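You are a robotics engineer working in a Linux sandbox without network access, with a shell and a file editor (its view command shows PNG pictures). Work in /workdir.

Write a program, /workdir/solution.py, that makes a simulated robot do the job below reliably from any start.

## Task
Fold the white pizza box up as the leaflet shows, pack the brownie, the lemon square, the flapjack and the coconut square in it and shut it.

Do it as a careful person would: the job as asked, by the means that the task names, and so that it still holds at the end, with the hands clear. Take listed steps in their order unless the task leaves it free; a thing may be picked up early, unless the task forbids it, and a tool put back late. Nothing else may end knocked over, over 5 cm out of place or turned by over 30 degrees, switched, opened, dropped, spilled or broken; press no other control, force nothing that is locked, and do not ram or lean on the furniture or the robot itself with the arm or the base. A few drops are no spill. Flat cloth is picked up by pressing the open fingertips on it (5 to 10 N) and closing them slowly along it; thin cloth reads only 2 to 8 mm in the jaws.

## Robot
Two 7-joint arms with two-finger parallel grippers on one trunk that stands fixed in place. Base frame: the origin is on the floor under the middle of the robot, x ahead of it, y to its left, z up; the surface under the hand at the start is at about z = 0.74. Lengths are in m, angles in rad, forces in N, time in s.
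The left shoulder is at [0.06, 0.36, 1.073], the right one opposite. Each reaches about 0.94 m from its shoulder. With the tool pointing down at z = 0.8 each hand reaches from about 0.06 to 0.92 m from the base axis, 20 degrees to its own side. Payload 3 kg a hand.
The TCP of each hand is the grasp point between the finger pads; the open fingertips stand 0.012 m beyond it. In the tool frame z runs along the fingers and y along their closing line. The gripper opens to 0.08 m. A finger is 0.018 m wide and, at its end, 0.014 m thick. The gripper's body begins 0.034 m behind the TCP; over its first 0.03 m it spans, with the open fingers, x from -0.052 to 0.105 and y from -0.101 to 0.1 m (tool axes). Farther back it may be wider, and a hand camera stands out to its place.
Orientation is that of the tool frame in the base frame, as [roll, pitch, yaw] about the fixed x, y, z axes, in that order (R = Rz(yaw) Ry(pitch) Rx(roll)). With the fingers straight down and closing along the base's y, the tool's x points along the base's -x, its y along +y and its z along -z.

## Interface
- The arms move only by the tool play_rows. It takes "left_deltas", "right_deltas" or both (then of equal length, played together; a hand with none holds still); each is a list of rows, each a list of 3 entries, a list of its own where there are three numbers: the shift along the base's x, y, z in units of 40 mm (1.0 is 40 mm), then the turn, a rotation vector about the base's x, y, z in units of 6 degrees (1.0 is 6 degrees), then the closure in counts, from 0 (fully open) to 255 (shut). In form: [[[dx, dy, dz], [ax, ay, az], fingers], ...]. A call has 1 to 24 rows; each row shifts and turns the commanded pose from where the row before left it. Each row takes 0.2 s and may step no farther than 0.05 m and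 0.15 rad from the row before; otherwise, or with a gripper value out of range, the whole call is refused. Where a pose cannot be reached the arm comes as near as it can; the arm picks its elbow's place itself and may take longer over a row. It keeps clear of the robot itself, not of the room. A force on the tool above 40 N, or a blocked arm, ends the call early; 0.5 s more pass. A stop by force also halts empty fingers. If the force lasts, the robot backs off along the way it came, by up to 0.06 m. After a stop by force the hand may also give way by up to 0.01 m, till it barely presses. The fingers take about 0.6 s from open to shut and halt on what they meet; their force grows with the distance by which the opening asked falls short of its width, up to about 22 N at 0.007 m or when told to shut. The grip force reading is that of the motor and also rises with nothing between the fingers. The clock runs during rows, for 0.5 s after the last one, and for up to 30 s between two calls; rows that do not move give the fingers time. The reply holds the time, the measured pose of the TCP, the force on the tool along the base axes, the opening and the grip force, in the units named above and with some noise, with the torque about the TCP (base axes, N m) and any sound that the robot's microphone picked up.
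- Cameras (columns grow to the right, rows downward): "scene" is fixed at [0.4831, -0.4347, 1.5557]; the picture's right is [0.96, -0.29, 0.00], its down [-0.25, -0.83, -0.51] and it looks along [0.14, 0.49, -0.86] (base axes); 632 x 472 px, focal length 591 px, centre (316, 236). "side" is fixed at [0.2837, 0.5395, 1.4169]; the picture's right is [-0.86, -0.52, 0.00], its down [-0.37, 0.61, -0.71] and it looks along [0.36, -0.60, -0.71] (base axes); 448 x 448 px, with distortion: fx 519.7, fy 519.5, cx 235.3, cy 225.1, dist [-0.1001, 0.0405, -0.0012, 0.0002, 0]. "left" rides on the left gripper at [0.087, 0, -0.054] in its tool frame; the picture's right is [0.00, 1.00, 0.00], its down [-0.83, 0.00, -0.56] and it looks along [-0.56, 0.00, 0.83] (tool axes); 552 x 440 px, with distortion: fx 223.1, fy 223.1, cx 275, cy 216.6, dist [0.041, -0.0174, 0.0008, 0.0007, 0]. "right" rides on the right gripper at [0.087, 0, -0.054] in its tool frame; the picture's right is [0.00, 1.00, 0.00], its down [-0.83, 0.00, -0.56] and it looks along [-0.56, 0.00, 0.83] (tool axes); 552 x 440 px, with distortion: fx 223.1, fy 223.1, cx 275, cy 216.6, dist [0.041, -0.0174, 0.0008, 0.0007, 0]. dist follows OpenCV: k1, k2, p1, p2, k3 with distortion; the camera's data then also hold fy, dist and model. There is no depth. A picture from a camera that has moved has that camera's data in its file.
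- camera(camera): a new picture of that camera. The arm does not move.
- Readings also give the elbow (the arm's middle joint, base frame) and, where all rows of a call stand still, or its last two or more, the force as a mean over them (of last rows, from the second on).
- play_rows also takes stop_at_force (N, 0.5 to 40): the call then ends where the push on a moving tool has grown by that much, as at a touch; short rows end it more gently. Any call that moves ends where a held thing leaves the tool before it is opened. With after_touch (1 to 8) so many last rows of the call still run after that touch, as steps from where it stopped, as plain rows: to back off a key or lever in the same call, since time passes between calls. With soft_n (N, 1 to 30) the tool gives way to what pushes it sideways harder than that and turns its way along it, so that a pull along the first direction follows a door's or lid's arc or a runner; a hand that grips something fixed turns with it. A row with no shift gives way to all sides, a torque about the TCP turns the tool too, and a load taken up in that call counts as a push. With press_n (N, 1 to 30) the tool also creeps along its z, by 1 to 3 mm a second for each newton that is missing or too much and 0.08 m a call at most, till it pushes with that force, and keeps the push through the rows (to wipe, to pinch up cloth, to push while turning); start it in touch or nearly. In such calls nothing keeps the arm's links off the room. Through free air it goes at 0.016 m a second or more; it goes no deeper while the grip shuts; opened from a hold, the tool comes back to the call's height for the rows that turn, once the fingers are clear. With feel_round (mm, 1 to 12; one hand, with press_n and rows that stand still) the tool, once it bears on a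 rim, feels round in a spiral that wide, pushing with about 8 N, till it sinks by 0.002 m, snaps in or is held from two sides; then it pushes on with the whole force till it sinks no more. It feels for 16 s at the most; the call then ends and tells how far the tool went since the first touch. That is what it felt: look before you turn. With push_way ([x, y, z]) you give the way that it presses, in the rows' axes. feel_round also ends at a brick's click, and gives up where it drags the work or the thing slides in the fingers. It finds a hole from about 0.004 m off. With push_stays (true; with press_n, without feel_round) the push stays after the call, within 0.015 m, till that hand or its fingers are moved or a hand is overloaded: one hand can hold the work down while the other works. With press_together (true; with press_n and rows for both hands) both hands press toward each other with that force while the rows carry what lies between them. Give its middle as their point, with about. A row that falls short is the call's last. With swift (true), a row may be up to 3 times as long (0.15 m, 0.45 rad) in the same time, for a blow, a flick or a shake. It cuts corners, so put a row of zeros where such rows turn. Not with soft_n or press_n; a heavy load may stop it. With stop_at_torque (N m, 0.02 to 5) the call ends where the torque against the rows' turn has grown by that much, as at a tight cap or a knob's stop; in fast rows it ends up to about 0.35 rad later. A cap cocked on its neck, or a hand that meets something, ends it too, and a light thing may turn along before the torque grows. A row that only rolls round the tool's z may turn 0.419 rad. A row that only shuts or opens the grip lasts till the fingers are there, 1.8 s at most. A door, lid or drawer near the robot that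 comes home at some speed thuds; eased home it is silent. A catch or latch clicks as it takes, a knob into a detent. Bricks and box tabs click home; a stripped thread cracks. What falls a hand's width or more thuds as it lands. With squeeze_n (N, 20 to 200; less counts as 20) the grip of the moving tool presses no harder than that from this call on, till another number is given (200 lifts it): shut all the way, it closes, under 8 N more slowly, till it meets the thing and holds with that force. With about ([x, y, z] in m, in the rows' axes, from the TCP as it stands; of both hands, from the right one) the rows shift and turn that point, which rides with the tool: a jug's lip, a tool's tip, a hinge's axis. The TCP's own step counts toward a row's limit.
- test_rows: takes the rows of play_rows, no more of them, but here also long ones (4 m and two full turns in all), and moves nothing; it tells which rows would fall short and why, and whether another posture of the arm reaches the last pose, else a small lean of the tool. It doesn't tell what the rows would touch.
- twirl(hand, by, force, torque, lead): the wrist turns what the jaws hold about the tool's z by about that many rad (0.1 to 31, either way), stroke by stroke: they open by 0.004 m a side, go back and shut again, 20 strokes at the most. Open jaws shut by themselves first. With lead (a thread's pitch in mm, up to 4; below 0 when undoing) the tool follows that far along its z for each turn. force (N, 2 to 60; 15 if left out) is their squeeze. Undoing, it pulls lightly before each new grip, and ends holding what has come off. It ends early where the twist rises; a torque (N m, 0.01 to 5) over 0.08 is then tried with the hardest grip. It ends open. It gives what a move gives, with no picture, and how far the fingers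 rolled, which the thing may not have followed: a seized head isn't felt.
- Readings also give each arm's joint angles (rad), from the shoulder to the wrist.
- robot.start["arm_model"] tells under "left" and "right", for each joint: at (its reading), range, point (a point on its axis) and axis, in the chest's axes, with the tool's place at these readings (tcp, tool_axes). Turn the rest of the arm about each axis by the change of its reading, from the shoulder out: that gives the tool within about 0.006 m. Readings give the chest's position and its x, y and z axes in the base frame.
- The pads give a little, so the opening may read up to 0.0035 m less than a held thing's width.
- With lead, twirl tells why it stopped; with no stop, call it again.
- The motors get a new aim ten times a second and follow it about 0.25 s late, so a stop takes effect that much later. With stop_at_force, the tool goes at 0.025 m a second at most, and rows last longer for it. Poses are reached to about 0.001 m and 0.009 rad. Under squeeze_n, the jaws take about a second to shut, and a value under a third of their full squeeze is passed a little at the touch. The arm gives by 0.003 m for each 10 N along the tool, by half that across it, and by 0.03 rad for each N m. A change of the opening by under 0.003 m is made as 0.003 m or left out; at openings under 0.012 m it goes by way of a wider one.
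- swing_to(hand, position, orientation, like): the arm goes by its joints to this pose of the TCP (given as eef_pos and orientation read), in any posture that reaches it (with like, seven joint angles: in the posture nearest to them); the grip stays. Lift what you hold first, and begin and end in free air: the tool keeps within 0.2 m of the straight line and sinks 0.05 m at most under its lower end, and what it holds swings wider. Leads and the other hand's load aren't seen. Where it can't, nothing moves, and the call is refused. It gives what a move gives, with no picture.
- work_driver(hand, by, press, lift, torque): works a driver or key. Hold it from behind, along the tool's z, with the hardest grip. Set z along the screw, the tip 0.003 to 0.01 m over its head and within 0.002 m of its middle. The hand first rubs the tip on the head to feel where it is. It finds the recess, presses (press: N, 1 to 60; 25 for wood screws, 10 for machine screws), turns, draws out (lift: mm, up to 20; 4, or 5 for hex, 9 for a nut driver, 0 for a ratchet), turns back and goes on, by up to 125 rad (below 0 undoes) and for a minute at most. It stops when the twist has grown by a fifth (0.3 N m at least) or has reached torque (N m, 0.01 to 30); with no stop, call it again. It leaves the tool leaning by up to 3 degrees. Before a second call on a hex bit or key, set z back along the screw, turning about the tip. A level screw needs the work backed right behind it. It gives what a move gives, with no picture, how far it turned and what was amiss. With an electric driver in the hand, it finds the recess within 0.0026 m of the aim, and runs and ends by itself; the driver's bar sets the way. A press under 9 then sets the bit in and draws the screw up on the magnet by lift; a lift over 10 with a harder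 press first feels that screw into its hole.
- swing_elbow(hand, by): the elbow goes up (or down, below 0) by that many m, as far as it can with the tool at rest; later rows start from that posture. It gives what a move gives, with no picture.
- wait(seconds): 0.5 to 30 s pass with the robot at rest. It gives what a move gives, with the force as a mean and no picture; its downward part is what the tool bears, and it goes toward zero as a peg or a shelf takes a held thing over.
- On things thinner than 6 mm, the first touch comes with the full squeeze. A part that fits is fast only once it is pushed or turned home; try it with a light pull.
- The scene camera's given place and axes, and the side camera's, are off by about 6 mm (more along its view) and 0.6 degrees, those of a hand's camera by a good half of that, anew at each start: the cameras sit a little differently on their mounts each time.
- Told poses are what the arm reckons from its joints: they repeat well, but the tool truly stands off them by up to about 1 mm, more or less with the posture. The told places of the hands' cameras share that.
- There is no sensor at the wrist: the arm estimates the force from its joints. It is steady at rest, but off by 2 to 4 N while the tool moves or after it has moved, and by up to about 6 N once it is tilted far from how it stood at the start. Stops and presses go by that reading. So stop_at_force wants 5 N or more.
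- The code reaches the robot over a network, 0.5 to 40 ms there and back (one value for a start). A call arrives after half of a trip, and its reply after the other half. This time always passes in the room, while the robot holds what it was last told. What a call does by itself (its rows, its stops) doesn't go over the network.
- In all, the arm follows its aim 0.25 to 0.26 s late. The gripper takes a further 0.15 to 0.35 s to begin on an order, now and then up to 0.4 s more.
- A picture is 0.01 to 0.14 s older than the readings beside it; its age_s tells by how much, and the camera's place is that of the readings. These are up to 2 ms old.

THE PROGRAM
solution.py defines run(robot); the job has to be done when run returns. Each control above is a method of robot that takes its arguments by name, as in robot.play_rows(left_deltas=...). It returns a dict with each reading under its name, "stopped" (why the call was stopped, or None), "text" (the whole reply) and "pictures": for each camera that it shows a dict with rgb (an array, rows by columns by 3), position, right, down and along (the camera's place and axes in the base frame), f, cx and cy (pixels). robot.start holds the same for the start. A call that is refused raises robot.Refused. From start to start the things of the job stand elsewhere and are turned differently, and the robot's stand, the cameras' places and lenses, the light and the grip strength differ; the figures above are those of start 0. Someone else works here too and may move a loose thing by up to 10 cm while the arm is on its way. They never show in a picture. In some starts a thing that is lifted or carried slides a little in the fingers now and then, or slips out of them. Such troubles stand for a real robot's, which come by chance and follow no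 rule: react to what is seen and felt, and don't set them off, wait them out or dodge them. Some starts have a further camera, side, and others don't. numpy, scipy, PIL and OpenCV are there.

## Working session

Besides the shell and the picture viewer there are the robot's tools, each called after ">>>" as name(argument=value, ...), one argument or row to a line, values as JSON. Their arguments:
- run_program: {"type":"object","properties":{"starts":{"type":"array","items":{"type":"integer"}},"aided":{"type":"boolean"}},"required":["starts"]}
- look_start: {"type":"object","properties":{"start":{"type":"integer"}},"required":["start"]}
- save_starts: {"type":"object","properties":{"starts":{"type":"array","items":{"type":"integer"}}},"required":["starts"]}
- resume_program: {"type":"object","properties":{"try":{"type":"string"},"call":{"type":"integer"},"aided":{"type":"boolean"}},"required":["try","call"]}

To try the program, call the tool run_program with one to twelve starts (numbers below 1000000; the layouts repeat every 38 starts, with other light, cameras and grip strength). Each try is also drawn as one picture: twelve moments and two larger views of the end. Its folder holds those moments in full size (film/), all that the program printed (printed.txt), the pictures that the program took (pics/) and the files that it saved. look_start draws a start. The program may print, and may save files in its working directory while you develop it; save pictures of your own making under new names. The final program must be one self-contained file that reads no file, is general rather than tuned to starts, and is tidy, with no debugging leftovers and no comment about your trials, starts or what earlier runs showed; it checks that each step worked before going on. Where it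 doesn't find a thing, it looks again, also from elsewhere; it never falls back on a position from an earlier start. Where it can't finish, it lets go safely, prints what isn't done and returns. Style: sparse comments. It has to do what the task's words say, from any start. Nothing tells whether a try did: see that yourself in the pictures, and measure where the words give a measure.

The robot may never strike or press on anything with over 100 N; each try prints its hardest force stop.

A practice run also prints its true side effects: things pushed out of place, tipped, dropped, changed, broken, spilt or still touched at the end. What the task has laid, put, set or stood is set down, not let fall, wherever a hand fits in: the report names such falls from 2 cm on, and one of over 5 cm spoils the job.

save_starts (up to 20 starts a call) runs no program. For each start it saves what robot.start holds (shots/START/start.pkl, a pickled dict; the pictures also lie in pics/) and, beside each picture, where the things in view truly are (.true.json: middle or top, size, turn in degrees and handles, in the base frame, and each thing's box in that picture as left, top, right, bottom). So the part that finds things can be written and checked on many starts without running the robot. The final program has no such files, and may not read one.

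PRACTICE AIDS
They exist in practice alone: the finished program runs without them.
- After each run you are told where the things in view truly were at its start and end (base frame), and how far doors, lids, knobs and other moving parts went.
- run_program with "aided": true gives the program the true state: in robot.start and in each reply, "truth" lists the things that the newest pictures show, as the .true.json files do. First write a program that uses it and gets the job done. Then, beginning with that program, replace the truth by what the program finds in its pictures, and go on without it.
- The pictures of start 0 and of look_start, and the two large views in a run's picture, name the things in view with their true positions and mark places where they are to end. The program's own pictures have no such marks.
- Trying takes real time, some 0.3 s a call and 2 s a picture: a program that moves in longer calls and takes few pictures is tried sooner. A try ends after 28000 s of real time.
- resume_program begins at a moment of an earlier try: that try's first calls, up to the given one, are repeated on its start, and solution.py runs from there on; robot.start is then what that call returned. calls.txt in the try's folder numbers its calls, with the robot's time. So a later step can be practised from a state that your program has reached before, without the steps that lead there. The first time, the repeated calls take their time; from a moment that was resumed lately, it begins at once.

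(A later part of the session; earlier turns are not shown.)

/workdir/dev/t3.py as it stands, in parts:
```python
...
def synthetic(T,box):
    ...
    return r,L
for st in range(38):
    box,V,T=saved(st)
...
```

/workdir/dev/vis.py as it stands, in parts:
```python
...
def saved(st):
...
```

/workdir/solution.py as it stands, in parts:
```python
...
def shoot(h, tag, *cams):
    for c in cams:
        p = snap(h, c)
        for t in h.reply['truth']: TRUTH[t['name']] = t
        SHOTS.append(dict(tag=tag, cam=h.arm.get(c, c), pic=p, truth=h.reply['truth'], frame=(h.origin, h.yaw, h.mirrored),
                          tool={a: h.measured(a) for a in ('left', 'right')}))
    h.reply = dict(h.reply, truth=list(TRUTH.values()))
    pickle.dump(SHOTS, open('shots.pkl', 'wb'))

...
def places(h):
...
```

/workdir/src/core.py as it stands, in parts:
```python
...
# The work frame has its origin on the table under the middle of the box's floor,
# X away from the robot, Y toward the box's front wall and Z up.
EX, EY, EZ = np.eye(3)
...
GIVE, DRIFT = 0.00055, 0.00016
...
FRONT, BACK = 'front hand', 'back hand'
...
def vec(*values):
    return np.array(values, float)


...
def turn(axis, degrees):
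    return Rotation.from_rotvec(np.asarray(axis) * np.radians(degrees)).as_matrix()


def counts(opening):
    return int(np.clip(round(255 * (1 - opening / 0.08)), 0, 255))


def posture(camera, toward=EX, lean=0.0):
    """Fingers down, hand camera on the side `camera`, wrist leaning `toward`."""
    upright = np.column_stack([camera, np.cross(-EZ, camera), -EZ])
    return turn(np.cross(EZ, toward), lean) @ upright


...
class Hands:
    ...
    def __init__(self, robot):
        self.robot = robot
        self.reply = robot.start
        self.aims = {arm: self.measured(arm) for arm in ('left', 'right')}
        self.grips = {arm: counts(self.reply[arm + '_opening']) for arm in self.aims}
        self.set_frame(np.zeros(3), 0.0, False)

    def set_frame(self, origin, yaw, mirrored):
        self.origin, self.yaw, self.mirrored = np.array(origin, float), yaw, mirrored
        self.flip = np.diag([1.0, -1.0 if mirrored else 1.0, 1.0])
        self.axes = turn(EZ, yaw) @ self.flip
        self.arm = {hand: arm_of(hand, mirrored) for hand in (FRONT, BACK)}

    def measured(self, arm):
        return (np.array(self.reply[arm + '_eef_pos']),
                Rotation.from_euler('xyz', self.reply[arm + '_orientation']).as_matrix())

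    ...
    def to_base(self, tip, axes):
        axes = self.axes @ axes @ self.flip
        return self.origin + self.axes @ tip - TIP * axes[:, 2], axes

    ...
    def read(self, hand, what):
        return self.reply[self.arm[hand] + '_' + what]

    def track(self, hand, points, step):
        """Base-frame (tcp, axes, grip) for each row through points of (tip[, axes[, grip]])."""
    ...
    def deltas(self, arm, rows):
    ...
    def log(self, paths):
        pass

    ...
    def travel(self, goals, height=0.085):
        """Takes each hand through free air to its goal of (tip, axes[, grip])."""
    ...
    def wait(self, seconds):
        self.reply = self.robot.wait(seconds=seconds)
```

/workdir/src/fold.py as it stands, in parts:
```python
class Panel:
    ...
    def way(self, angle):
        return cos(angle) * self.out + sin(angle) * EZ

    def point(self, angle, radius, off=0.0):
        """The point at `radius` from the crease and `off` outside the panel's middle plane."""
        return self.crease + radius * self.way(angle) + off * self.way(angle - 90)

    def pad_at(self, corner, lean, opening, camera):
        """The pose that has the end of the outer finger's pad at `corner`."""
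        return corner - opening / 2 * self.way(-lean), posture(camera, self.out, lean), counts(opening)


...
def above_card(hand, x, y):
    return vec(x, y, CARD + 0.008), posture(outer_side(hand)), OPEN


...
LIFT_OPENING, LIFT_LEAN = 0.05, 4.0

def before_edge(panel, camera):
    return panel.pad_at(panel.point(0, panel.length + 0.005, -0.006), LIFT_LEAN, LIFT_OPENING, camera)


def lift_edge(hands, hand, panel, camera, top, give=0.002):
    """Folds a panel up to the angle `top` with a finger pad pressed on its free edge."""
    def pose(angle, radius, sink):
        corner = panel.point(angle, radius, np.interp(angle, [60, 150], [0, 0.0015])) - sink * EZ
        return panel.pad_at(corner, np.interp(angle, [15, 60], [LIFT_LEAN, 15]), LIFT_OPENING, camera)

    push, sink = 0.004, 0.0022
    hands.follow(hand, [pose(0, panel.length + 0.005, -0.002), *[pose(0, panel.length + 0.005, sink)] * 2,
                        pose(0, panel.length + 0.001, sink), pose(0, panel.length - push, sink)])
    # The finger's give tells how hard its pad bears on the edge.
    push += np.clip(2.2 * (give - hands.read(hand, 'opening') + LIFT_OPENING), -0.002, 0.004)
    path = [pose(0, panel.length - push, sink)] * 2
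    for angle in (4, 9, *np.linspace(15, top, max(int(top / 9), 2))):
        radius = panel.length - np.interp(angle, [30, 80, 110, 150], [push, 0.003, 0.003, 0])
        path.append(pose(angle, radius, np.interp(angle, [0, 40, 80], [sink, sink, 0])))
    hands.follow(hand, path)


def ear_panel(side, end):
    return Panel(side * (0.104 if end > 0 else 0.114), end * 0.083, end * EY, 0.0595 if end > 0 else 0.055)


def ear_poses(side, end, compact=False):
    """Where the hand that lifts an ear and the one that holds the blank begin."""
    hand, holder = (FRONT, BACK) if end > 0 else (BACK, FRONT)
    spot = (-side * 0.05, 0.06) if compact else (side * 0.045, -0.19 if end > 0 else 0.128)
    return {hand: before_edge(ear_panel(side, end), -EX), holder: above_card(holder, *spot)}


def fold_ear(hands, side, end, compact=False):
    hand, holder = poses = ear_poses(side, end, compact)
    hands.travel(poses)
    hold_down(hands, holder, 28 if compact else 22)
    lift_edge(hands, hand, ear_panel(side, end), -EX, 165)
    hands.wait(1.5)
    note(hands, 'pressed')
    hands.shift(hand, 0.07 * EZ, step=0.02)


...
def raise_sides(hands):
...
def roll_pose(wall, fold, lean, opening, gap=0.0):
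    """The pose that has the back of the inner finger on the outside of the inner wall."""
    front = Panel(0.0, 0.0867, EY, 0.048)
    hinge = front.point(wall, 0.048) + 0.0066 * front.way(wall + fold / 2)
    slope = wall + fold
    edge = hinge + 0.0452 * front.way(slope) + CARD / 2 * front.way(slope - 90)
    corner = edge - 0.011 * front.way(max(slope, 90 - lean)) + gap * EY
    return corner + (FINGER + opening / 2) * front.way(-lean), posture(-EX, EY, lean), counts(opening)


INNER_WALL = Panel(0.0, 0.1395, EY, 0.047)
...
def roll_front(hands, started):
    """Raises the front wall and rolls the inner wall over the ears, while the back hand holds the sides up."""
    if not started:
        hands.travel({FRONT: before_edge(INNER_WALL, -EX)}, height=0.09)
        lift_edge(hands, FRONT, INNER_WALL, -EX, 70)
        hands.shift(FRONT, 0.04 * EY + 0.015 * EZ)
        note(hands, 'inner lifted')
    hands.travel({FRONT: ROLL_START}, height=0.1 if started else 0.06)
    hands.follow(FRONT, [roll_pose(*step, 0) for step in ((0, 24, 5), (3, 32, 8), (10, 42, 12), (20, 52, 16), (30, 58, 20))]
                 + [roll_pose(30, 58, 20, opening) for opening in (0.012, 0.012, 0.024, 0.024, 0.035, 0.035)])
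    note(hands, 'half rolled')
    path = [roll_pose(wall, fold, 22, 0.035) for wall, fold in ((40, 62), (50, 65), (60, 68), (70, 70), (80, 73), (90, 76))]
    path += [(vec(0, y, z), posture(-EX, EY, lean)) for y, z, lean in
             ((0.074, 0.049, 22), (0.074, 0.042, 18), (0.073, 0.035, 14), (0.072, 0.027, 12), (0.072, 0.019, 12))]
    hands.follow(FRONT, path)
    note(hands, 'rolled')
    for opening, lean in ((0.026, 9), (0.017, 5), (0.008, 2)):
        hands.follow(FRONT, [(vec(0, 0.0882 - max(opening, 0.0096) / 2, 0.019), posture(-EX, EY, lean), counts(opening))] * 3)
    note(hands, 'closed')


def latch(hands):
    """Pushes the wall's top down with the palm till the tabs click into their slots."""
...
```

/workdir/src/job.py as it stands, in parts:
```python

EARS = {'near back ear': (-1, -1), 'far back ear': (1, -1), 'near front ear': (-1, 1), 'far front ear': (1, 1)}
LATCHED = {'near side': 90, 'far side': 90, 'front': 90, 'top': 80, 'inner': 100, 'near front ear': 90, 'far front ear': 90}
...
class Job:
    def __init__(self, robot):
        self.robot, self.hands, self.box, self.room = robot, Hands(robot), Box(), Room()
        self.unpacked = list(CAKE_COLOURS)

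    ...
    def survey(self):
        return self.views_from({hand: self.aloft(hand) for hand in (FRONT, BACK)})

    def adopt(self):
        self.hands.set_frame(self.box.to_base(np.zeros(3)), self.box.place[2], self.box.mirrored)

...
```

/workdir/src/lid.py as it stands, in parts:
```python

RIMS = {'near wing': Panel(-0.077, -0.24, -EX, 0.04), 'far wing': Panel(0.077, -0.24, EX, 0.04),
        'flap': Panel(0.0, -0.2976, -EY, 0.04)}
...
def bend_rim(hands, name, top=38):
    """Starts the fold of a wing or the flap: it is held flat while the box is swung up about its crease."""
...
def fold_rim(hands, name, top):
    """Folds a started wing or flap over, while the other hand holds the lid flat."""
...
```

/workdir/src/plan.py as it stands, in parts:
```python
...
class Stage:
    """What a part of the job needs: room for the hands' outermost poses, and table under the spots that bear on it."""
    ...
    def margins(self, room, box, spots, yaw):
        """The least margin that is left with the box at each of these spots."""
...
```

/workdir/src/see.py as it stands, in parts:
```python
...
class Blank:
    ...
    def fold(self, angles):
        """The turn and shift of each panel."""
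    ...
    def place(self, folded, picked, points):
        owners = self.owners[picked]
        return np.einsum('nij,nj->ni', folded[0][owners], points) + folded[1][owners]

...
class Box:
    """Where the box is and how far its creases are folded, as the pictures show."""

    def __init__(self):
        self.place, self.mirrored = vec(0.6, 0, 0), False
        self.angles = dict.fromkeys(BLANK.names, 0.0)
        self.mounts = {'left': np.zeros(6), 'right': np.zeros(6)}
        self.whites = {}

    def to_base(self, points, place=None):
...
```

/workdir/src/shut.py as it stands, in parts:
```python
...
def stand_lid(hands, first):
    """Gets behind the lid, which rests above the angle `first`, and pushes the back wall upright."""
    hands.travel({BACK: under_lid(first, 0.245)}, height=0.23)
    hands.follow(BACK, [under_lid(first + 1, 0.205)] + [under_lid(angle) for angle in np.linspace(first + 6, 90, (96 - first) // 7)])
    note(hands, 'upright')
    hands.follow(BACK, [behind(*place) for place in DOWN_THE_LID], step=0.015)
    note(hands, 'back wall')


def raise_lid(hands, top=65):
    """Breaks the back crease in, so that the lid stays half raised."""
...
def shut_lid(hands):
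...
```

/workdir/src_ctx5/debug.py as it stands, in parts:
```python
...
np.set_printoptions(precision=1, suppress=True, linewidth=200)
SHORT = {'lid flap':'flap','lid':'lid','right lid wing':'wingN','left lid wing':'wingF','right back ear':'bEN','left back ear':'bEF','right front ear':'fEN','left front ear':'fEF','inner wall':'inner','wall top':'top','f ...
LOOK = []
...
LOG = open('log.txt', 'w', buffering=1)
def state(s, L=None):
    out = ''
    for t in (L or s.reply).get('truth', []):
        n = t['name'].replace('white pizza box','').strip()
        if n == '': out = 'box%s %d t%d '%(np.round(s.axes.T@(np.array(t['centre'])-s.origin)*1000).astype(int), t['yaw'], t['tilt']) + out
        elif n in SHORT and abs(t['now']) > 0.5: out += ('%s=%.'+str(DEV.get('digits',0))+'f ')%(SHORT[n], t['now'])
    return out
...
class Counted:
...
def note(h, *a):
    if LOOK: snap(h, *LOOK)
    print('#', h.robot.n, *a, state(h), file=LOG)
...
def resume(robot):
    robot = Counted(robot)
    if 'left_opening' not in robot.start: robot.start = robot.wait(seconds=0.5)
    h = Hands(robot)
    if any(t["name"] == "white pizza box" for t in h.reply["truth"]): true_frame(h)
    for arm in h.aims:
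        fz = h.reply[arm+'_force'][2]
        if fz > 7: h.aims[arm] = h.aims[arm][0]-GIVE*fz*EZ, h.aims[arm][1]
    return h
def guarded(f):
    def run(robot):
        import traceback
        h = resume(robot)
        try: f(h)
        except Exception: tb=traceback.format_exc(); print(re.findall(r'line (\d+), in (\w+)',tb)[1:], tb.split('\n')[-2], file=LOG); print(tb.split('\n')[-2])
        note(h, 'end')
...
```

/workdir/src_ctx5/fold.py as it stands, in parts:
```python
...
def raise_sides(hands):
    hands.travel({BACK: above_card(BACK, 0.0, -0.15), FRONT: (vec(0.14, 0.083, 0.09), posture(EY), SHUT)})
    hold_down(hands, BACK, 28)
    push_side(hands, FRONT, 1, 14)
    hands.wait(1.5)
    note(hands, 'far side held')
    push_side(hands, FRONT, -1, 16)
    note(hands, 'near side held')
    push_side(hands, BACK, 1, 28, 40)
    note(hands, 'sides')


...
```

```bash
cd /workdir; df -h . | tail -1; cat > src/aid.py <<'EOF'


import copy
NAMES={'lid flap':'flap','lid':'lid','right lid wing':'near wing','left lid wing':'far wing','right back ear':'near back ear','left back ear':'far back ear','right front ear':'near front ear','left front ear':'far front ear','inner wall':'inner','wall top':'top','front wall':'front','back wall':'back','right side':'near side','left side':'far side'}
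TRUTH = {}
def truth_state():
    b=TRUTH['white pizza box']; yaw=(b['yaw']+360)%360-180; m=abs(yaw)>90; A={}
    for n,t in TRUTH.items():
        k=NAMES.get(n.replace('white pizza box ',''))
        if k and m: k=k.replace('near','#').replace('far','near').replace('#','far')
        if k: A[k]=t['now']
    return vec(*b['centre'][:2],b['yaw'] if m else yaw),m,A
def keep(**kw):
    with open('shots.pkl','ab') as f: pickle.dump(kw,f)
class DevJob(Job):
    rescue = True
    def __init__(s, robot):
        robot = Counted(robot)
        if 'left_opening' not in robot.start: robot.start = robot.wait(seconds=0.5)
        Job.__init__(s, robot)
        for t in robot.start.get('truth', []): TRUTH[t['name']] = t
        h = s.hands
        for arm in h.aims:
            fz = h.reply[arm+'_force'][2]
            if fz > 7: h.aims[arm] = h.aims[arm][0]-GIVE*fz*EZ, h.aims[arm][1]
        camera = robot.camera
        def seen(**kw):
            r = camera(**kw)
            for t in r.get('truth', []): TRUTH[t['name']] = t
            p = r['pictures'][kw['camera']]
            import inspect
            keep(kind='shot', n=robot.n, cam=kw['camera'], pic={k:v for k,v in p.items() if k!='rgb'}, truth=dict(TRUTH), box=copy.deepcopy(vars(s.box)),
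                 opening=h.reply.get(kw['camera']+'_opening'), tool={a: h.measured(a) for a in ('left','right')}, who=[f.function for f in inspect.stack()[1:8]])
            if 'truth' in r: h.reply = dict(h.reply, truth=list(TRUTH.values()))
            return r
        robot.camera = seen
    def compare(s, tag, share):
        if TRUTH:
            tp, m, A = truth_state()
            e = (s.box.place - tp) * [1e3, 1e3, 1]
            bad = {k: '%.0f/%.0f' % (s.box.angles[k], v) for k, v in A.items() if abs(s.box.angles[k] - v) > 4}
            print('# %d %s %.0fs share %.2f err' % (s.robot.n, tag, s.hands.reply['t'], share), e, bad, file=LOG)
            if s.rescue and (np.abs(e).max() > 3 or m != s.box.mirrored):
                print('# RESCUE', file=LOG); s.box.place, s.box.mirrored = tp, m; s.box.angles.update({k: v*(abs(v)>3) for k, v in A.items()}); s.adopt()
        else: print('# %d %s %.0fs share %.2f' % (s.robot.n, tag, s.hands.reply['t'], share), s.box.place*[1e3,1e3,1], {k: round(v) for k, v in s.box.angles.items() if v}, file=LOG)
        keep(kind='state', n=s.robot.n, box=vars(s.box), cakes=s.room.cakes, low=np.packbits(s.room.low), unpacked=s.unpacked)
    def find_blank(s):
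        r = Job.find_blank(s); s.compare('BLANK', r); return r
    def look(s, *a, **k):
        r = Job.look(s, *a, **k); s.compare('LOOK %s' % (a,), r); return r
    def restore(s, text):
        import base64, zlib
        d = pickle.loads(zlib.decompress(base64.b64decode(text)))
        vars(s.box).update(d['box']); s.room.cakes = d['cakes']; s.unpacked = d['unpacked']
        s.room.low = np.unpackbits(d['low'])[:s.room.low.size].reshape(s.room.low.shape) > 0; s.adopt()
def guarded(f):
    def run(robot):
        import traceback
        j = DevJob(robot)
        try: f(j)
        except Exception: tb=traceback.format_exc(); print('# EXC', re.findall(r'line (\d+), in (\w+)',tb)[1:], tb.split('\n')[-2], file=LOG); print(tb.split('\n')[-2][:150])
        note(j.hands, 'end')
    return run
EOF
cat > dev/mk.sh <<'EOF'
#!/bin/bash
# usage: mk.sh [RUN START CALL] < run body      (STATE is the job's state at that call)
cd /workdir; cat src/core.py src/debug.py src/see.py src/room.py src/fold.py src/lid.py src/shut.py src/pack.py src/plan.py src/job.py src/aid.py > solution.py
if [ -n "$1" ]; then python3 - "$@" >> solution.py <<'PY'
import sys,pickle,base64,zlib
f=open('/workdir/runs/%03d_start%s/shots.pkl'%(int(sys.argv[1]),sys.argv[2]),'rb'); best=None
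try:
    while 1:
        d=pickle.load(f)
        if d['kind']=='state' and d['n']<=int(sys.argv[3]): best=d
except EOFError: pass
print('\nSTATE = %r'%base64.b64encode(zlib.compress(pickle.dumps(best))))
PY
fi
printf '\n\n' >> solution.py; cat >> solution.py; python3 -c "import ast;ast.parse(open('solution.py').read())"
EOF
sed -i '/^CAKE, CAKE_HEIGHT/d' src/pack.py
cat > dev/n.sh <<'EOF'
#!/bin/bash
# n.sh [run] [pattern] : notes of all starts of a run
r=${1:-$(ls /workdir/runs | sort -n | tail -1 | cut -d_ -f1)}
for d in /workdir/runs/$(printf %03d $((10#$r)))_*; do echo "== $(basename $d)"; grep -E "${2:-^#}" $d/log.txt | cut -c1-${3:-210}; done
EOF
chmod +x dev/*.sh; dev/mk.sh <<'EOF'
@guarded
def run(j):
    j.fold()
EOF
```

```text
/dev/vda        252G  2.1G   80G   3% /
```

>>> run_program(
  starts=[2,25,28,4],
  aided=true,
)

```text
start 2: the program ran to its end; ended at 22 s after 15 calls; force stops 0; side effects: bake box is still touched; bake box right back ear is still touched; bake box left side is still touched; picture: runs/052_start2/film.png
truly, at the start (base frame, m): white pizza box middle [0.686, 0.015, 0.741], turned -168.0 degrees; brownie middle [0.896, 0.128, 0.759], turned -95.0 degrees; white pizza box inside top [0.687, 0.013, 0.743], turned -168.0 degrees; lemon square middle [0.89, 0.046, 0.759], turned -92.0 degrees; flapjack middle [0.885, -0.036, 0.759], turned -97.0 degrees; coconut square middle [0.879, -0.118, 0.759], turned -93.0 degrees; blue lolly stick middle [0.663, 0.327, 0.797], turned -90.0 degrees; white pizza box inner wall middle [0.653, 0.177, 0.741], turned to 0.0 degrees (shut 90.0, open 0.0); white pizza box right front ear middle [0.561, 0.104, 0.741], turned to -0.0 degrees (shut 90.0, open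 0.0); white pizza box wall top middle [0.659, 0.15, 0.741], turned to -0.0 degrees (shut 90.0, open 0.0); purple lolly stick middle [0.738, 0.327, 0.797], turned -90.0 degrees; white pizza box front wall middle [0.664, 0.123, 0.741], turned to -0.0 degrees (shut 90.0, open 0.0); orange lolly stick middle [0.663, 0.403, 0.797], turned -90.0 degrees; white pizza box right back ear middle [0.605, -0.114, 0.741], turned to 0.0 degrees (shut 90.0, open 0.0); white pizza box right lid wing middle [0.637, -0.219, 0.741], turned to 0.0 degrees (shut 90.0, open 0.0); stick holder middle [0.738, 0.365, 0.769], turned -90.0 degrees
truly, at the end (base frame, m): white pizza box middle [0.686, 0.015, 0.741], turned -169.0 degrees; brownie middle [0.896, 0.128, 0.759], turned -95.0 degrees; white pizza box inside top [0.687, 0.014, 0.743], turned -169.0 degrees; lemon square middle [0.89, 0.046, 0.759], turned -92.0 degrees; flapjack middle [0.885, -0.036, 0.759], turned -97.0 degrees; coconut square middle [0.879, -0.118, 0.759], turned -93.0 degrees; white pizza box right back ear middle [0.598, -0.081, 0.768], turned to 103.5 degrees (shut 90.0, open 0.0); white pizza box front wall middle [0.665, 0.124, 0.741], turned to 0.0 degrees (shut 90.0, open 0.0); white pizza box left front ear middle [0.768, 0.146, 0.742], turned to 0.0 degrees (shut 90.0, open 0.0); white pizza box left side middle [0.79, 0.036, 0.741], turned to 0.0 degrees (shut 90.0, open 0.0); white pizza box right side middle [0.583, -0.005, 0.741], turned to -0.0 degrees (shut 90.0, open 0.0); white pizza box wall top middle [0.659, 0.151, 0.742], turned to -0.0 degrees (shut 90.0, open 0.0); white pizza box inner wall middle [0.654, 0.177, 0.742], turned to -0.0 degrees (shut 90.0, open 0.0); white pizza box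 back wall middle [0.708, -0.093, 0.741], turned to 0.0 degrees (shut 90.0, open 0.0); white pizza box right front ear middle [0.561, 0.105, 0.742], turned to 0.0 degrees (shut 90.0, open 0.0); white pizza box left back ear middle [0.811, -0.072, 0.741], turned to 0.0 degrees (shut 90.0, open 0.0)
truly, parts that move: white pizza box inner wall turns from 90 (shut) to 0 (open) degrees: 0 at the start, 0 to 0 on the way, -0 at the end; white pizza box right front ear turns from 90 (shut) to 0 (open) degrees: -0 at the start, -0 to -0 on the way, 0 at the end; white pizza box wall top turns from 90 (shut) to 0 (open) degrees: -0 at the start, -0 to -0 on the way, -0 at the end; white pizza box front wall turns from 90 (shut) to 0 (open) degrees: -0 at the start, -0 to -0 on the way, 0 at the end; white pizza box right back ear turns from 90 (shut) to 0 (open) degrees: 0 at the start, 0 to 103.5 on the way, 103.5 at the end; white pizza box right lid wing turns from 90 (shut) to 0 (open) degrees: 0 at the start, 0 to 0 on the way, -0 at the end; white pizza box lid flap turns from 90 (shut) to 0 (open) degrees: 0 at the start, 0 to 0 on the way, 0 at the end; white pizza box lid turns from 90 (shut) to 0 (open) degrees: 0 at the start, 0 to 0 on the way, -0 at the end
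<run_path>.Trouble: right hand out of reach, approached as far as the arm can: row 16 (row 16: the arm would meet the other arm; short by 0.008 m and

start 25: the program ran to its end; ended at 22 s after 14 calls; force stops 0; side effects: bake box is still touched; bake box right back ear is still touched; bake box left side is still touched; picture: runs/052_start25/film.png
truly, at the start (base frame, m): white pizza box middle [0.617, -0.068, 0.742], turned -167.0 degrees; brownie middle [0.788, 0.06, 0.759], turned -83.0 degrees; white pizza box inside top [0.617, -0.069, 0.743], turned -167.0 degrees; lemon square middle [0.8, -0.021, 0.759], turned -79.0 degrees; flapjack middle [0.813, -0.102, 0.759], turned -84.0 degrees; coconut square middle [0.825, -0.183, 0.759], turned -81.0 degrees; blue lolly stick middle [0.613, 0.227, 0.797], turned -90.0 degrees; purple lolly stick middle [0.688, 0.227, 0.797], turned -90.0 degrees; white pizza box right lid wing middle [0.571, -0.303, 0.741], turned to 0.0 degrees (shut 90.0, open 0.0); orange lolly stick middle [0.613, 0.303, 0.797], turned -90.0 degrees; white pizza box inner wall middle [0.581, 0.094, 0.742], turned to 0.0 degrees (shut 90.0, open 0.0); white pizza box wall top middle [0.586, 0.067, 0.742], turned to 0.0 degrees (shut 90.0, open 0.0); white pizza box lid flap middle [0.686, -0.377, 0.741], turned to -0.0 degrees (shut 90.0, open 0.0); white pizza box lid middle [0.664, -0.279, 0.741], turned to 0.1 degrees (shut 90.0, open 0.0); white pizza box front wall middle [0.592, 0.041, 0.742], turned to 0.0 degrees (shut 90.0, open 0.0); yellow lolly stick middle [0.688, 0.303, 0.797], turned -90.0 degrees
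truly, at the end (base frame, m): white pizza box middle [0.616, -0.067, 0.741], turned -168.0 degrees; brownie middle [0.788, 0.06, 0.759], turned -83.0 degrees; white pizza box inside top [0.617, -0.069, 0.743], turned -168.0 degrees; lemon square middle [0.8, -0.021, 0.759], turned -79.0 degrees; flapjack middle [0.813, -0.102, 0.759], turned -84.0 degrees; coconut square middle [0.825, -0.183, 0.759], turned -81.0 degrees; white pizza box right back ear middle [0.526, -0.151, 0.759], turned to 138.4 degrees (shut 90.0, open 0.0); white pizza box right side middle [0.513, -0.089, 0.741], turned to 0.0 degrees (shut 90.0, open 0.0); white pizza box front wall middle [0.593, 0.041, 0.741], turned to 0.0 degrees (shut 90.0, open 0.0); white pizza box left front ear middle [0.696, 0.065, 0.742], turned to 0.1 degrees (shut 90.0, open 0.0); white pizza box left side middle [0.72, -0.045, 0.741], turned to 0.0 degrees (shut 90.0, open 0.0); white pizza box wall top middle [0.587, 0.068, 0.742], turned to 0.0 degrees (shut 90.0, open 0.0); white pizza box inner wall middle [0.581, 0.094, 0.742], turned to -0.0 degrees (shut 90.0, open 0.0); white pizza box right front ear middle [0.489, 0.021, 0.742], turned to 0.1 degrees (shut 90.0, open 0.0); white pizza box back wall middle [0.64, -0.175, 0.742], turned to 0.0 degrees (shut 90.0, open 0.0); narrow platter middle [0.806, -0.061, 0.744], turned -81.0 degrees
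truly, parts that move: white pizza box right lid wing turns from 90 (shut) to 0 (open) degrees: 0 at the start, 0 to 0 on the way, -0 at the end; white pizza box inner wall turns from 90 (shut) to 0 (open) degrees: 0 at the start, 0 to 0 on the way, -0 at the end; white pizza box wall top turns from 90 (shut) to 0 (open) degrees: 0 at the start, 0 to 0 on the way, 0 at the end; white pizza box lid flap turns from 90 (shut) to 0 (open) degrees: -0 at the start, -0 to -0 on the way, -0 at the end; white pizza box lid turns from 90 (shut) to 0 (open) degrees: 0.1 at the start, -0 to 0.1 on the way, -0 at the end; white pizza box front wall turns from 90 (shut) to 0 (open) degrees: 0 at the start, 0 to 0 on the way, 0 at the end; white pizza box right back ear turns from 90 (shut) to 0 (open) degrees: -0 at the start, -0 to 138.4 on the way, 138.4 at the end; white pizza box left lid wing turns from 90 (shut) to 0 (open) degrees: 0 at the start, 0 to 0 on the way, 0 at the end
<run_path>.Trouble: right hand out of reach, approached as far as the arm can: row 20 (row 20: the arm would meet the other arm; short by 0.007 m and

start 28: the program ran to its end; ended at 21 s after 15 calls; force stops 0; side effects: bake box is still touched; bake box right side is still touched; bake box left back ear is still touched; picture: runs/052_start28/film.png
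truly, at the start (base frame, m): white pizza box middle [0.6, -0.016, 0.742], turned -6.0 degrees; brownie middle [0.791, 0.114, 0.759], turned -93.0 degrees; white pizza box inside top [0.601, -0.015, 0.743], turned -6.0 degrees; lemon square middle [0.789, 0.032, 0.759], turned -89.0 degrees; flapjack middle [0.787, -0.05, 0.759], turned -95.0 degrees; coconut square middle [0.785, -0.132, 0.759], turned -91.0 degrees; purple lolly stick middle [0.638, 0.327, 0.797], turned -90.0 degrees; blue lolly stick middle [0.563, 0.327, 0.797], turned -90.0 degrees; green lolly stick middle [0.713, 0.327, 0.797], turned -90.0 degrees; yellow lolly stick middle [0.638, 0.403, 0.797], turned -90.0 degrees; orange lolly stick middle [0.563, 0.403, 0.797], turned -90.0 degrees; stick holder middle [0.638, 0.365, 0.769], turned -90.0 degrees; red lolly stick middle [0.713, 0.403, 0.797], turned -90.0 degrees; white pizza box lid middle [0.625, 0.199, 0.744], turned to 1.1 degrees (shut 90.0, open 0.0); white pizza box lid flap middle [0.636, 0.299, 0.748], turned to 0.0 degrees (shut 90.0, open 0.0); white pizza box left lid wing middle [0.53, 0.212, 0.745], turned to -0.0 degrees (shut 90.0, open 0.0)
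truly, at the end (base frame, m): white pizza box middle [0.6, -0.017, 0.741], turned -6.0 degrees; brownie middle [0.791, 0.114, 0.759], turned -93.0 degrees; white pizza box inside top [0.6, -0.015, 0.743], turned -6.0 degrees; lemon square middle [0.789, 0.032, 0.759], turned -89.0 degrees; flapjack middle [0.787, -0.05, 0.759], turned -95.0 degrees; coconut square middle [0.785, -0.132, 0.759], turned -91.0 degrees; white pizza box left back ear middle [0.503, 0.072, 0.768], turned to 99.9 degrees (shut 90.0, open 0.0); white pizza box front wall middle [0.589, -0.127, 0.742], turned to 0.3 degrees (shut 90.0, open 0.0); white pizza box right front ear middle [0.693, -0.14, 0.742], turned to 0.3 degrees (shut 90.0, open 0.0); white pizza box right side middle [0.705, -0.028, 0.741], turned to 0.0 degrees (shut 90.0, open 0.0); white pizza box left side middle [0.495, -0.006, 0.741], turned to -0.0 degrees (shut 90.0, open 0.0); white pizza box wall top middle [0.586, -0.154, 0.742], turned to 0.1 degrees (shut 90.0, open 0.0); white pizza box inner wall middle [0.583, -0.181, 0.742], turned to 0.1 degrees (shut 90.0, open 0.0); white pizza box back wall middle [0.611, 0.093, 0.742], turned to 0.7 degrees (shut 90.0, open 0.0); narrow platter middle [0.788, -0.009, 0.744], turned -91.0 degrees; white pizza box left front ear middle [0.483, -0.118, 0.742], turned to 0.2 degrees (shut 90.0, open 0.0)
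truly, parts that move: white pizza box lid turns from 90 (shut) to 0 (open) degrees: 1.1 at the start, 1.1 to 1.1 on the way, 1.1 at the end; white pizza box lid flap turns from 90 (shut) to 0 (open) degrees: 0 at the start, 0 to 0 on the way, 0 at the end; white pizza box left lid wing turns from 90 (shut) to 0 (open) degrees: -0 at the start, -0 to -0 on the way, -0 at the end; white pizza box front wall turns from 90 (shut) to 0 (open) degrees: 0.3 at the start, 0.3 to 0.3 on the way, 0.3 at the end; white pizza box wall top turns from 90 (shut) to 0 (open) degrees: 0.1 at the start, 0.1 to 0.1 on the way, 0.1 at the end; white pizza box inner wall turns from 90 (shut) to 0 (open) degrees: 0.1 at the start, 0.1 to 0.1 on the way, 0.1 at the end; white pizza box right lid wing turns from 90 (shut) to 0 (open) degrees: -0 at the start, -0 to -0 on the way, -0 at the end; white pizza box back wall turns from 90 (shut) to 0 (open) degrees: 0.6 at the start, 0.6 to 0.7 on the way, 0.7 at the end
<run_path>.Trouble: left hand out of reach, approached as far as the arm can: row 16 (row 16: the arm would meet the other arm; short by 0.008 m and 0

start 4: the program ran to its end; ended at 22 s after 15 calls; force stops 0; side effects: bake box is still touched; bake box right back ear is still touched; bake box left side is still touched; picture: runs/052_start4/film.png
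truly, at the start (base frame, m): white pizza box middle [0.633, 0.098, 0.741], turned 148.0 degrees; brownie middle [0.84, 0.051, 0.759], turned -90.0 degrees; white pizza box inside top [0.632, 0.097, 0.743], turned 148.0 degrees; lemon square middle [0.842, -0.03, 0.759], turned -86.0 degrees; flapjack middle [0.844, -0.112, 0.759], turned -92.0 degrees; coconut square middle [0.847, -0.194, 0.759], turned -88.0 degrees; blue lolly stick middle [0.613, 0.327, 0.797], turned -90.0 degrees; purple lolly stick middle [0.688, 0.327, 0.797], turned -90.0 degrees; orange lolly stick middle [0.613, 0.403, 0.797], turned -90.0 degrees; yellow lolly stick middle [0.688, 0.403, 0.797], turned -90.0 degrees; green lolly stick middle [0.763, 0.327, 0.797], turned -90.0 degrees; stick holder middle [0.688, 0.365, 0.769], turned -90.0 degrees; white pizza box right front ear middle [0.605, 0.25, 0.741], turned to -0.0 degrees (shut 90.0, open 0.0); white pizza box left lid wing middle [0.596, -0.138, 0.741], turned to 0.0 degrees (shut 90.0, open 0.0); red lolly stick middle [0.763, 0.403, 0.797], turned -90.0 degrees; white pizza box front wall middle [0.693, 0.192, 0.741], turned to -0.0 degrees (shut 90.0, open 0.0)
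truly, at the end (base frame, m): white pizza box middle [0.634, 0.1, 0.741], turned 147.0 degrees; brownie middle [0.84, 0.051, 0.759], turned -90.0 degrees; white pizza box inside top [0.633, 0.098, 0.743], turned 147.0 degrees; lemon square middle [0.842, -0.03, 0.759], turned -86.0 degrees; flapjack middle [0.844, -0.112, 0.759], turned -92.0 degrees; coconut square middle [0.847, -0.194, 0.759], turned -88.0 degrees; white pizza box right back ear middle [0.499, 0.086, 0.768], turned to 84.8 degrees (shut 90.0, open 0.0); white pizza box front wall middle [0.695, 0.192, 0.741], turned to 0.0 degrees (shut 90.0, open 0.0); white pizza box left front ear middle [0.784, 0.136, 0.741], turned to 0.0 degrees (shut 90.0, open 0.0); white pizza box left side middle [0.723, 0.042, 0.741], turned to 0.0 degrees (shut 90.0, open 0.0); white pizza box wall top middle [0.71, 0.215, 0.742], turned to -0.0 degrees (shut 90.0, open 0.0); white pizza box right side middle [0.546, 0.158, 0.742], turned to 0.1 degrees (shut 90.0, open 0.0); white pizza box inner wall middle [0.725, 0.238, 0.742], turned to -0.0 degrees (shut 90.0, open 0.0); white pizza box back wall middle [0.573, 0.007, 0.741], turned to 0.0 degrees (shut 90.0, open 0.0); white pizza box right front ear middle [0.607, 0.252, 0.742], turned to 0.0 degrees (shut 90.0, open 0.0); white pizza box right lid wing middle [0.434, -0.032, 0.742], turned to -0.0 degrees (shut 90.0, open 0.0)
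truly, parts that move: white pizza box right front ear turns from 90 (shut) to 0 (open) degrees: -0 at the start, -0 to -0 on the way, 0 at the end; white pizza box left lid wing turns from 90 (shut) to 0 (open) degrees: 0 at the start, 0 to 0 on the way, 0 at the end; white pizza box front wall turns from 90 (shut) to 0 (open) degrees: -0 at the start, -0 to -0 on the way, 0 at the end; white pizza box wall top turns from 90 (shut) to 0 (open) degrees: -0 at the start, -0 to -0 on the way, -0 at the end; white pizza box inner wall turns from 90 (shut) to 0 (open) degrees: -0 at the start, -0 to -0 on the way, -0 at the end; white pizza box lid turns from 90 (shut) to 0 (open) degrees: -0 at the start, -0 to -0 on the way, -0 at the end; white pizza box back wall turns from 90 (shut) to 0 (open) degrees: -0 at the start, -0 to -0 on the way, 0 at the end; white pizza box right lid wing turns from 90 (shut) to 0 (open) degrees: 0 at the start, 0 to 0 on the way, -0 at the end
<run_path>.Trouble: right hand out of reach, approached as far as the arm can: row 14 (row 14: the arm would meet the other arm; short by 0.007 m and
```

```bash
cd /workdir; grep -h "^#" runs/052*/log.txt | grep BLANK; python3 - <<'EOF'
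src=open('/workdir/dev/t3.py').read().split('for st in range')[0]
exec(src)
P=[]; rooms=[]
for st in range(38):
    box,V,T=saved(st); r,L=synthetic(T,box); P.append((*np.round(box.place,3).tolist(),bool(box.mirrored))); rooms.append((r,box))
open('/workdir/dev/places.txt','w').write(repr(P))
Box.outline=lambda s:np.zeros((0,3))
for name,poses in [('lifter',[(BACK,before_edge(ear_panel(-1,-1),-EX))])]+[((x,y),[(FRONT,above_card(FRONT,x,y))]) for x in (-.03,.0,.05) for y in (.06,.085,.105,.128)]:
    S=Stage(poses,[(0.01,.06)] if name=='lifter' else [(name[0]-.047,name[1])])
    m=[S.margins(r,b,b.place[None,:2],b.place[2])[0]*1e3 for r,b in rooms]
    print(name,{i:int(v) for i,v in enumerate(m) if v<6})
EOF
dev/mk.sh <<EOF
PL=$(cat dev/places.txt)
def both(h, paths):
    n=max(map(len,paths.values())); kw={}
    for hand,p in paths.items():
        arm=h.arm[hand]; p=p+p[-1:]*(n-len(p))
        kw[arm+'_deltas']=h.deltas(arm,[(*h.to_base(q[0],q[1]),q[2]) for q in p])
    t=h.robot.test_rows(**kw)['text']
    return t if 'fall short' in t else ''
@guarded
def run(j):
    h=j.hands; j.adopt(); j.survey()
    ear=ear_panel(-1,-1)
    for (x,y,lean,side) in ((.05,.06,15,0),(.05,.06,24,0),(.05,.06,22,12),(.05,.085,22,0),(.0,.085,22,0),(.0,.085,22,12),(.0,.105,15,0),(.0,.105,22,0),(-.03,.105,22,0),(-.045,.128,15,0)):
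        bad=[]
        for st,p in enumerate(PL):
            h.set_frame([p[0],p[1],.74],p[2],p[3])
            path=[]
            for a in (0,60,90,120,165):
                tip,axes,g=ear.pad_at(ear.point(a,.053),np.interp(a,[15,60,120],[4,15,lean]),.05,-EX)
                path.append((tip,turn(EY,-np.interp(a,[30,90],[0,side]))@axes,g))
            hold=(vec(x,y,.003),posture(EY),0)
            t=both(h,{FRONT:[(vec(x,y+.05,.15),posture(EY),0),hold],BACK:[(path[0][0]+.1*EZ,*path[0][1:]),path[0]]+path})
            if t: bad.append('%d%s'%(st,'' if 'other arm' in t else '!'))
        print('#',x,y,lean,side,*bad,file=LOG)
EOF
```

```text
# 9 BLANK 10s share 1.00 err [ 0.5  0.5 -0.3] {}
# 9 BLANK 10s share 1.00 err [ 0.2  1.2 -0.3] {}
# 10 BLANK 9s share 1.00 err [ 1.1  0.2 -0.5] {}
# 9 BLANK 10s share 1.00 err [ 0.2  1.4 -0.4] {}
lifter {}
(-0.03, 0.06) {}
(-0.03, 0.085) {1: -8, 4: -8, 12: 0, 17: -8}
(-0.03, 0.105) {0: -8, 1: -28, 4: -24, 12: -24, 13: -12, 17: -28, 21: -12, 31: -12}
(-0.03, 0.128) {0: -32, 1: -48, 4: -44, 7: 0, 12: -44, 13: -32, 17: -44, 21: -32, 31: -32}
(0.0, 0.06) {}
(0.0, 0.085) {1: -12, 12: 4, 17: -12}
(0.0, 0.105) {0: 0, 1: -32, 4: -8, 12: -20, 13: -8, 17: -32, 21: -8, 31: 4}
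(0.0, 0.128) {0: -24, 1: -56, 4: -28, 7: 0, 12: -40, 13: -32, 17: -56, 21: -32, 31: -20}
(0.05, 0.06) {3: -5, 14: 4}
(0.05, 0.085) {1: -20, 14: -8, 17: -20}
(0.05, 0.105) {1: -40, 12: -12, 13: -8, 14: -12, 17: -40, 21: -8}
(0.05, 0.128) {0: -16, 1: -60, 4: 0, 7: -8, 9: 0, 12: -36, 13: -32, 14: -16, 16: 0, 17: -64, 21: -32, 31: 4}
```

>>> run_program(
  starts=[0],
  aided=true,
)

```text
start 0: the program ran to its end; ended at 5 s after 383 calls; force stops 0; side effects: none; picture: runs/053_start0/film.png
truly, at the start (base frame, m): white pizza box middle [0.602, 0.075, 0.741], turned 169.0 degrees; brownie middle [0.801, 0.123, 0.759], turned -92.0 degrees; white pizza box inside top [0.602, 0.073, 0.743], turned 169.0 degrees; lemon square middle [0.801, 0.041, 0.759], turned -88.0 degrees; flapjack middle [0.801, -0.041, 0.759], turned -93.0 degrees; coconut square middle [0.801, -0.123, 0.759], turned -89.0 degrees; white pizza box lid flap middle [0.542, -0.236, 0.741], turned to 0.0 degrees (shut 90.0, open 0.0); purple lolly stick middle [0.638, 0.327, 0.797], turned -90.0 degrees; blue lolly stick middle [0.563, 0.327, 0.797], turned -90.0 degrees; white pizza box lid middle [0.561, -0.137, 0.741], turned to 0.0 degrees (shut 90.0, open 0.0); white pizza box right lid wing middle [0.466, -0.122, 0.741], turned to 0.0 degrees (shut 90.0, open 0.0); green lolly stick middle [0.713, 0.327, 0.797], turned -90.0 degrees; yellow lolly stick middle [0.638, 0.403, 0.797], turned -90.0 degrees; orange lolly stick middle [0.563, 0.403, 0.797], turned -90.0 degrees; red lolly stick middle [0.713, 0.403, 0.797], turned -90.0 degrees; stick holder middle [0.638, 0.365, 0.769], turned -90.0 degrees
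truly, at the end (base frame, m): white pizza box middle [0.602, 0.075, 0.741], turned 169.0 degrees; brownie middle [0.801, 0.123, 0.759], turned -92.0 degrees; white pizza box inside top [0.602, 0.073, 0.743], turned 169.0 degrees; lemon square middle [0.801, 0.041, 0.759], turned -88.0 degrees; flapjack middle [0.801, -0.041, 0.759], turned -93.0 degrees; coconut square middle [0.801, -0.123, 0.759], turned -89.0 degrees; blue lolly stick middle [0.563, 0.327, 0.797], turned -90.0 degrees; purple lolly stick middle [0.638, 0.327, 0.797], turned -90.0 degrees; green lolly stick middle [0.713, 0.327, 0.797], turned -90.0 degrees; orange lolly stick middle [0.563, 0.403, 0.797], turned -90.0 degrees; yellow lolly stick middle [0.638, 0.403, 0.797], turned -90.0 degrees; red lolly stick middle [0.713, 0.403, 0.797], turned -90.0 degrees; stick holder middle [0.638, 0.365, 0.769], turned -90.0 degrees; white pizza box inner wall middle [0.633, 0.237, 0.741], turned to 0.0 degrees (shut 90.0, open 0.0); white pizza box lid flap middle [0.542, -0.236, 0.741], turned to 0.0 degrees (shut 90.0, open 0.0); white pizza box wall top middle [0.628, 0.211, 0.741], turned to -0.0 degrees (shut 90.0, open 0.0)
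truly, parts that move: white pizza box lid flap turns from 90 (shut) to 0 (open) degrees: 0 at the start, 0 to 0 on the way, 0 at the end; white pizza box lid turns from 90 (shut) to 0 (open) degrees: 0 at the start, 0 to 0 on the way, 0 at the end; white pizza box right lid wing turns from 90 (shut) to 0 (open) degrees: 0 at the start, 0 to 0 on the way, 0 at the end; white pizza box inner wall turns from 90 (shut) to 0 (open) degrees: 0 at the start, 0 to 0 on the way, 0 at the end; white pizza box wall top turns from 90 (shut) to 0 (open) degrees: -0 at the start, -0 to -0 on the way, -0 at the end
```

```bash
cd /workdir; dev/n.sh
```

```text
== 053_start0
# 0.05 0.06 15 0 0 1 3 4 5 7 8 9 10 11 12 13 14 15 16 17 18 19 20 21 22 23 24 26 27 28 29 31 32 33 34 35 36
# 0.05 0.06 24 0 0 3 8 9 11 12 13 14 15 16 19 20 22 23 24 27 29 31 32 34 35
# 0.05 0.06 22 12
# 0.05 0.085 22 0 0 15 16 19 23 35
# 0.0 0.085 22 0 0 4 7 8 9 10 11 12 13 14 15 16 17 19 20 21 22 23 24 26 27 29 31 32 33 34 35
# 0.0 0.085 22 12 0 4 8 9 11 12 13 14 15 16 19 20 22 23 24 27 29 31 32 34 35
# 0.0 0.105 15 0 0 4 7 8 9 10 11 12 13 14 15 16 17 19 20 22 23 24 27 29 31 32 34 35
# 0.0 0.105 22 0 0 4 8 9 11 12 13 14 15 16 19 20 22 23 27 31 32 34 35
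# -0.03 0.105 22 0 0 4 8 12 13 14 15 16 19 20 22 23 27 31 32 34 35
# -0.045 0.128 15 0 0 4 15 16 19 23 31 35
# 383 end box[55 62  1] 169 t0 
```

```bash
cd /workdir; python3 - <<'EOF'
s=open('src/fold.py').read()
s=s.replace('''def lift_edge(hands, hand, panel, camera, top, give=0.002):''','''def lift_edge(hands, hand, panel, top, aside=0.0):''')
s=s.replace('''        return panel.pad_at(corner, np.interp(angle, [15, 60], [LIFT_LEAN, 15]), LIFT_OPENING, camera)
''','''        return panel.pad_at(corner, np.interp(angle, [15, 60, 120], [LIFT_LEAN, 15, 22]), np.interp(angle, [30, 90], [0, aside]))
''')
s=s.replace('''    def pad_at(self, corner, lean, opening, camera):
        """The pose that has the end of the outer finger's pad at `corner`."""
        return corner - opening / 2 * self.way(-lean), posture(camera, self.out, lean), counts(opening)
''','''    def pad_at(self, corner, lean, aside=0.0):
        """The pose that has the end of the outer finger's pad at `corner`."""
        tilt = turn(-EY, aside)
        return corner - LIFT_OPENING / 2 * tilt @ self.way(-lean), tilt @ posture(-EX, self.out, lean), counts(LIFT_OPENING)
''')
s=s.replace('''def before_edge(panel, camera):
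    return panel.pad_at(panel.point(0, panel.length + 0.005, -0.006), LIFT_LEAN, LIFT_OPENING, camera)''','''def before_edge(panel):
    return panel.pad_at(panel.point(0, panel.length + 0.005, -0.006), LIFT_LEAN)''')
s=s.replace("2.2 * (give - hands","2.2 * (0.002 - hands")
s=s.replace("before_edge(ear_panel(side, end), -EX)","before_edge(ear_panel(side, end))").replace("before_edge(INNER_WALL, -EX)","before_edge(INNER_WALL)")
s=s.replace("lift_edge(hands, hand, ear_panel(side, end), -EX, 165)","lift_edge(hands, hand, ear_panel(side, end), 163, 12 if side < 0 else 0)").replace("INNER_WALL, -EX, 70)","INNER_WALL, 70)")
open('src/fold.py','w').write(s)
s=open('src/plan.py').read().replace("before_edge(INNER_WALL, -EX)","before_edge(INNER_WALL)")
open('src/plan.py','w').write(s)
EOF
cat > dev/dry.py <<'EOF'
import inspect
class Dry(Hands):
    def __init__(s, real):
        vars(s).update(vars(real)); s.real=dict(real.aims); s.aims=dict(real.aims); s.grips=dict(real.grips); s.bad=[]; s.reply=dict(real.reply,heard='click click')
    def measured(s,arm): return s.aims[arm]
    def force(s,hand): return vec(0,0,10)
    def read(s,hand,what): return .052
    def press(s,*a): pass
    def wait(s,*a): pass
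    def play(s,paths,step=.045,**kw):
        tr={s.arm[h]:s.track(h,p,.045) for h,p in paths.items()}; n=max(map(len,tr.values())); kw={}; end={}
        for arm in ('left','right'):
            rows=tr.get(arm,[(*s.aims[arm],s.grips[arm])]); rows=rows+rows[-1:]*(n-len(rows)); end[arm]=rows[-1]
            rows=[rows[i] for i in np.unique(np.linspace(0,n-1,min(n,8)).astype(int))]
            here=s.aims[arm]; rows=[(here[0]+vec(0,.1*(1 if arm=='left' else -1),.1),here[1],0),(*here,0)]+rows
            s.aims[arm]=s.real[arm]; kw[arm+'_deltas']=s.deltas(arm,rows)
        moved=max(np.linalg.norm(np.array([r[0] for r in v[2:]])) for v in kw.values())
        t=s.robot.test_rows(**kw)['text'] if moved>.4 else ''
        for arm in end: s.aims[arm]=end[arm][:2]; s.grips[arm]=end[arm][2]
        if 'fall short' in t:
            f=[f for f in inspect.stack()[1:8] if f.function not in ('follow','shift','travel','play')][0]
            s.bad.append('%s:%d%s%s'%(s.tag,f.lineno,'' if 'other arm' in t else '!',re.findall(r'short by 0\.0*(\d+)',t)[-1:]))
            s.texts=t
        return False
def note(*a): pass
EOF
dev/mk.sh <<EOF
$(cat dev/dry.py)
@guarded
def run(j):
    j.adopt(); j.survey()
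    for p in [(x,y,yaw,False) for x,y in ((.55,-.13),(.55,.07),(.64,-.03),(.62,-.12),(.60,.07)) for yaw in (-8,-4,0,8)]+[(x,y,yaw,True) for x,y in ((.54,-.2),(.585,-.155)) for yaw in (-4,0,4,8)]:
        h=Dry(j.hands); h.set_frame([p[0],p[1],.74],p[2],p[3])
        steps=[(n,lambda e=e:fold_ear(h,*e)) for n,e in list(EARS.items())[1:]]+[('tray',lambda:(raise_sides(h),roll_front(h,False),latch(h)))]
        steps+=[('bend '+n,lambda n=n:bend_rim(h,n)) for n in RIMS]+[('fold '+n,lambda n=n:fold_rim(h,n,108 if n=='flap' else 165)) for n in RIMS]+[('raise',lambda:raise_lid(h)),('shut',lambda:shut_lid(h))]
        for h.tag,f in steps:
            h.travel(LOOKOUTS,height=.17); f()
        print('#',p,*h.bad,file=LOG)
EOF
```

```text
(no output)
```

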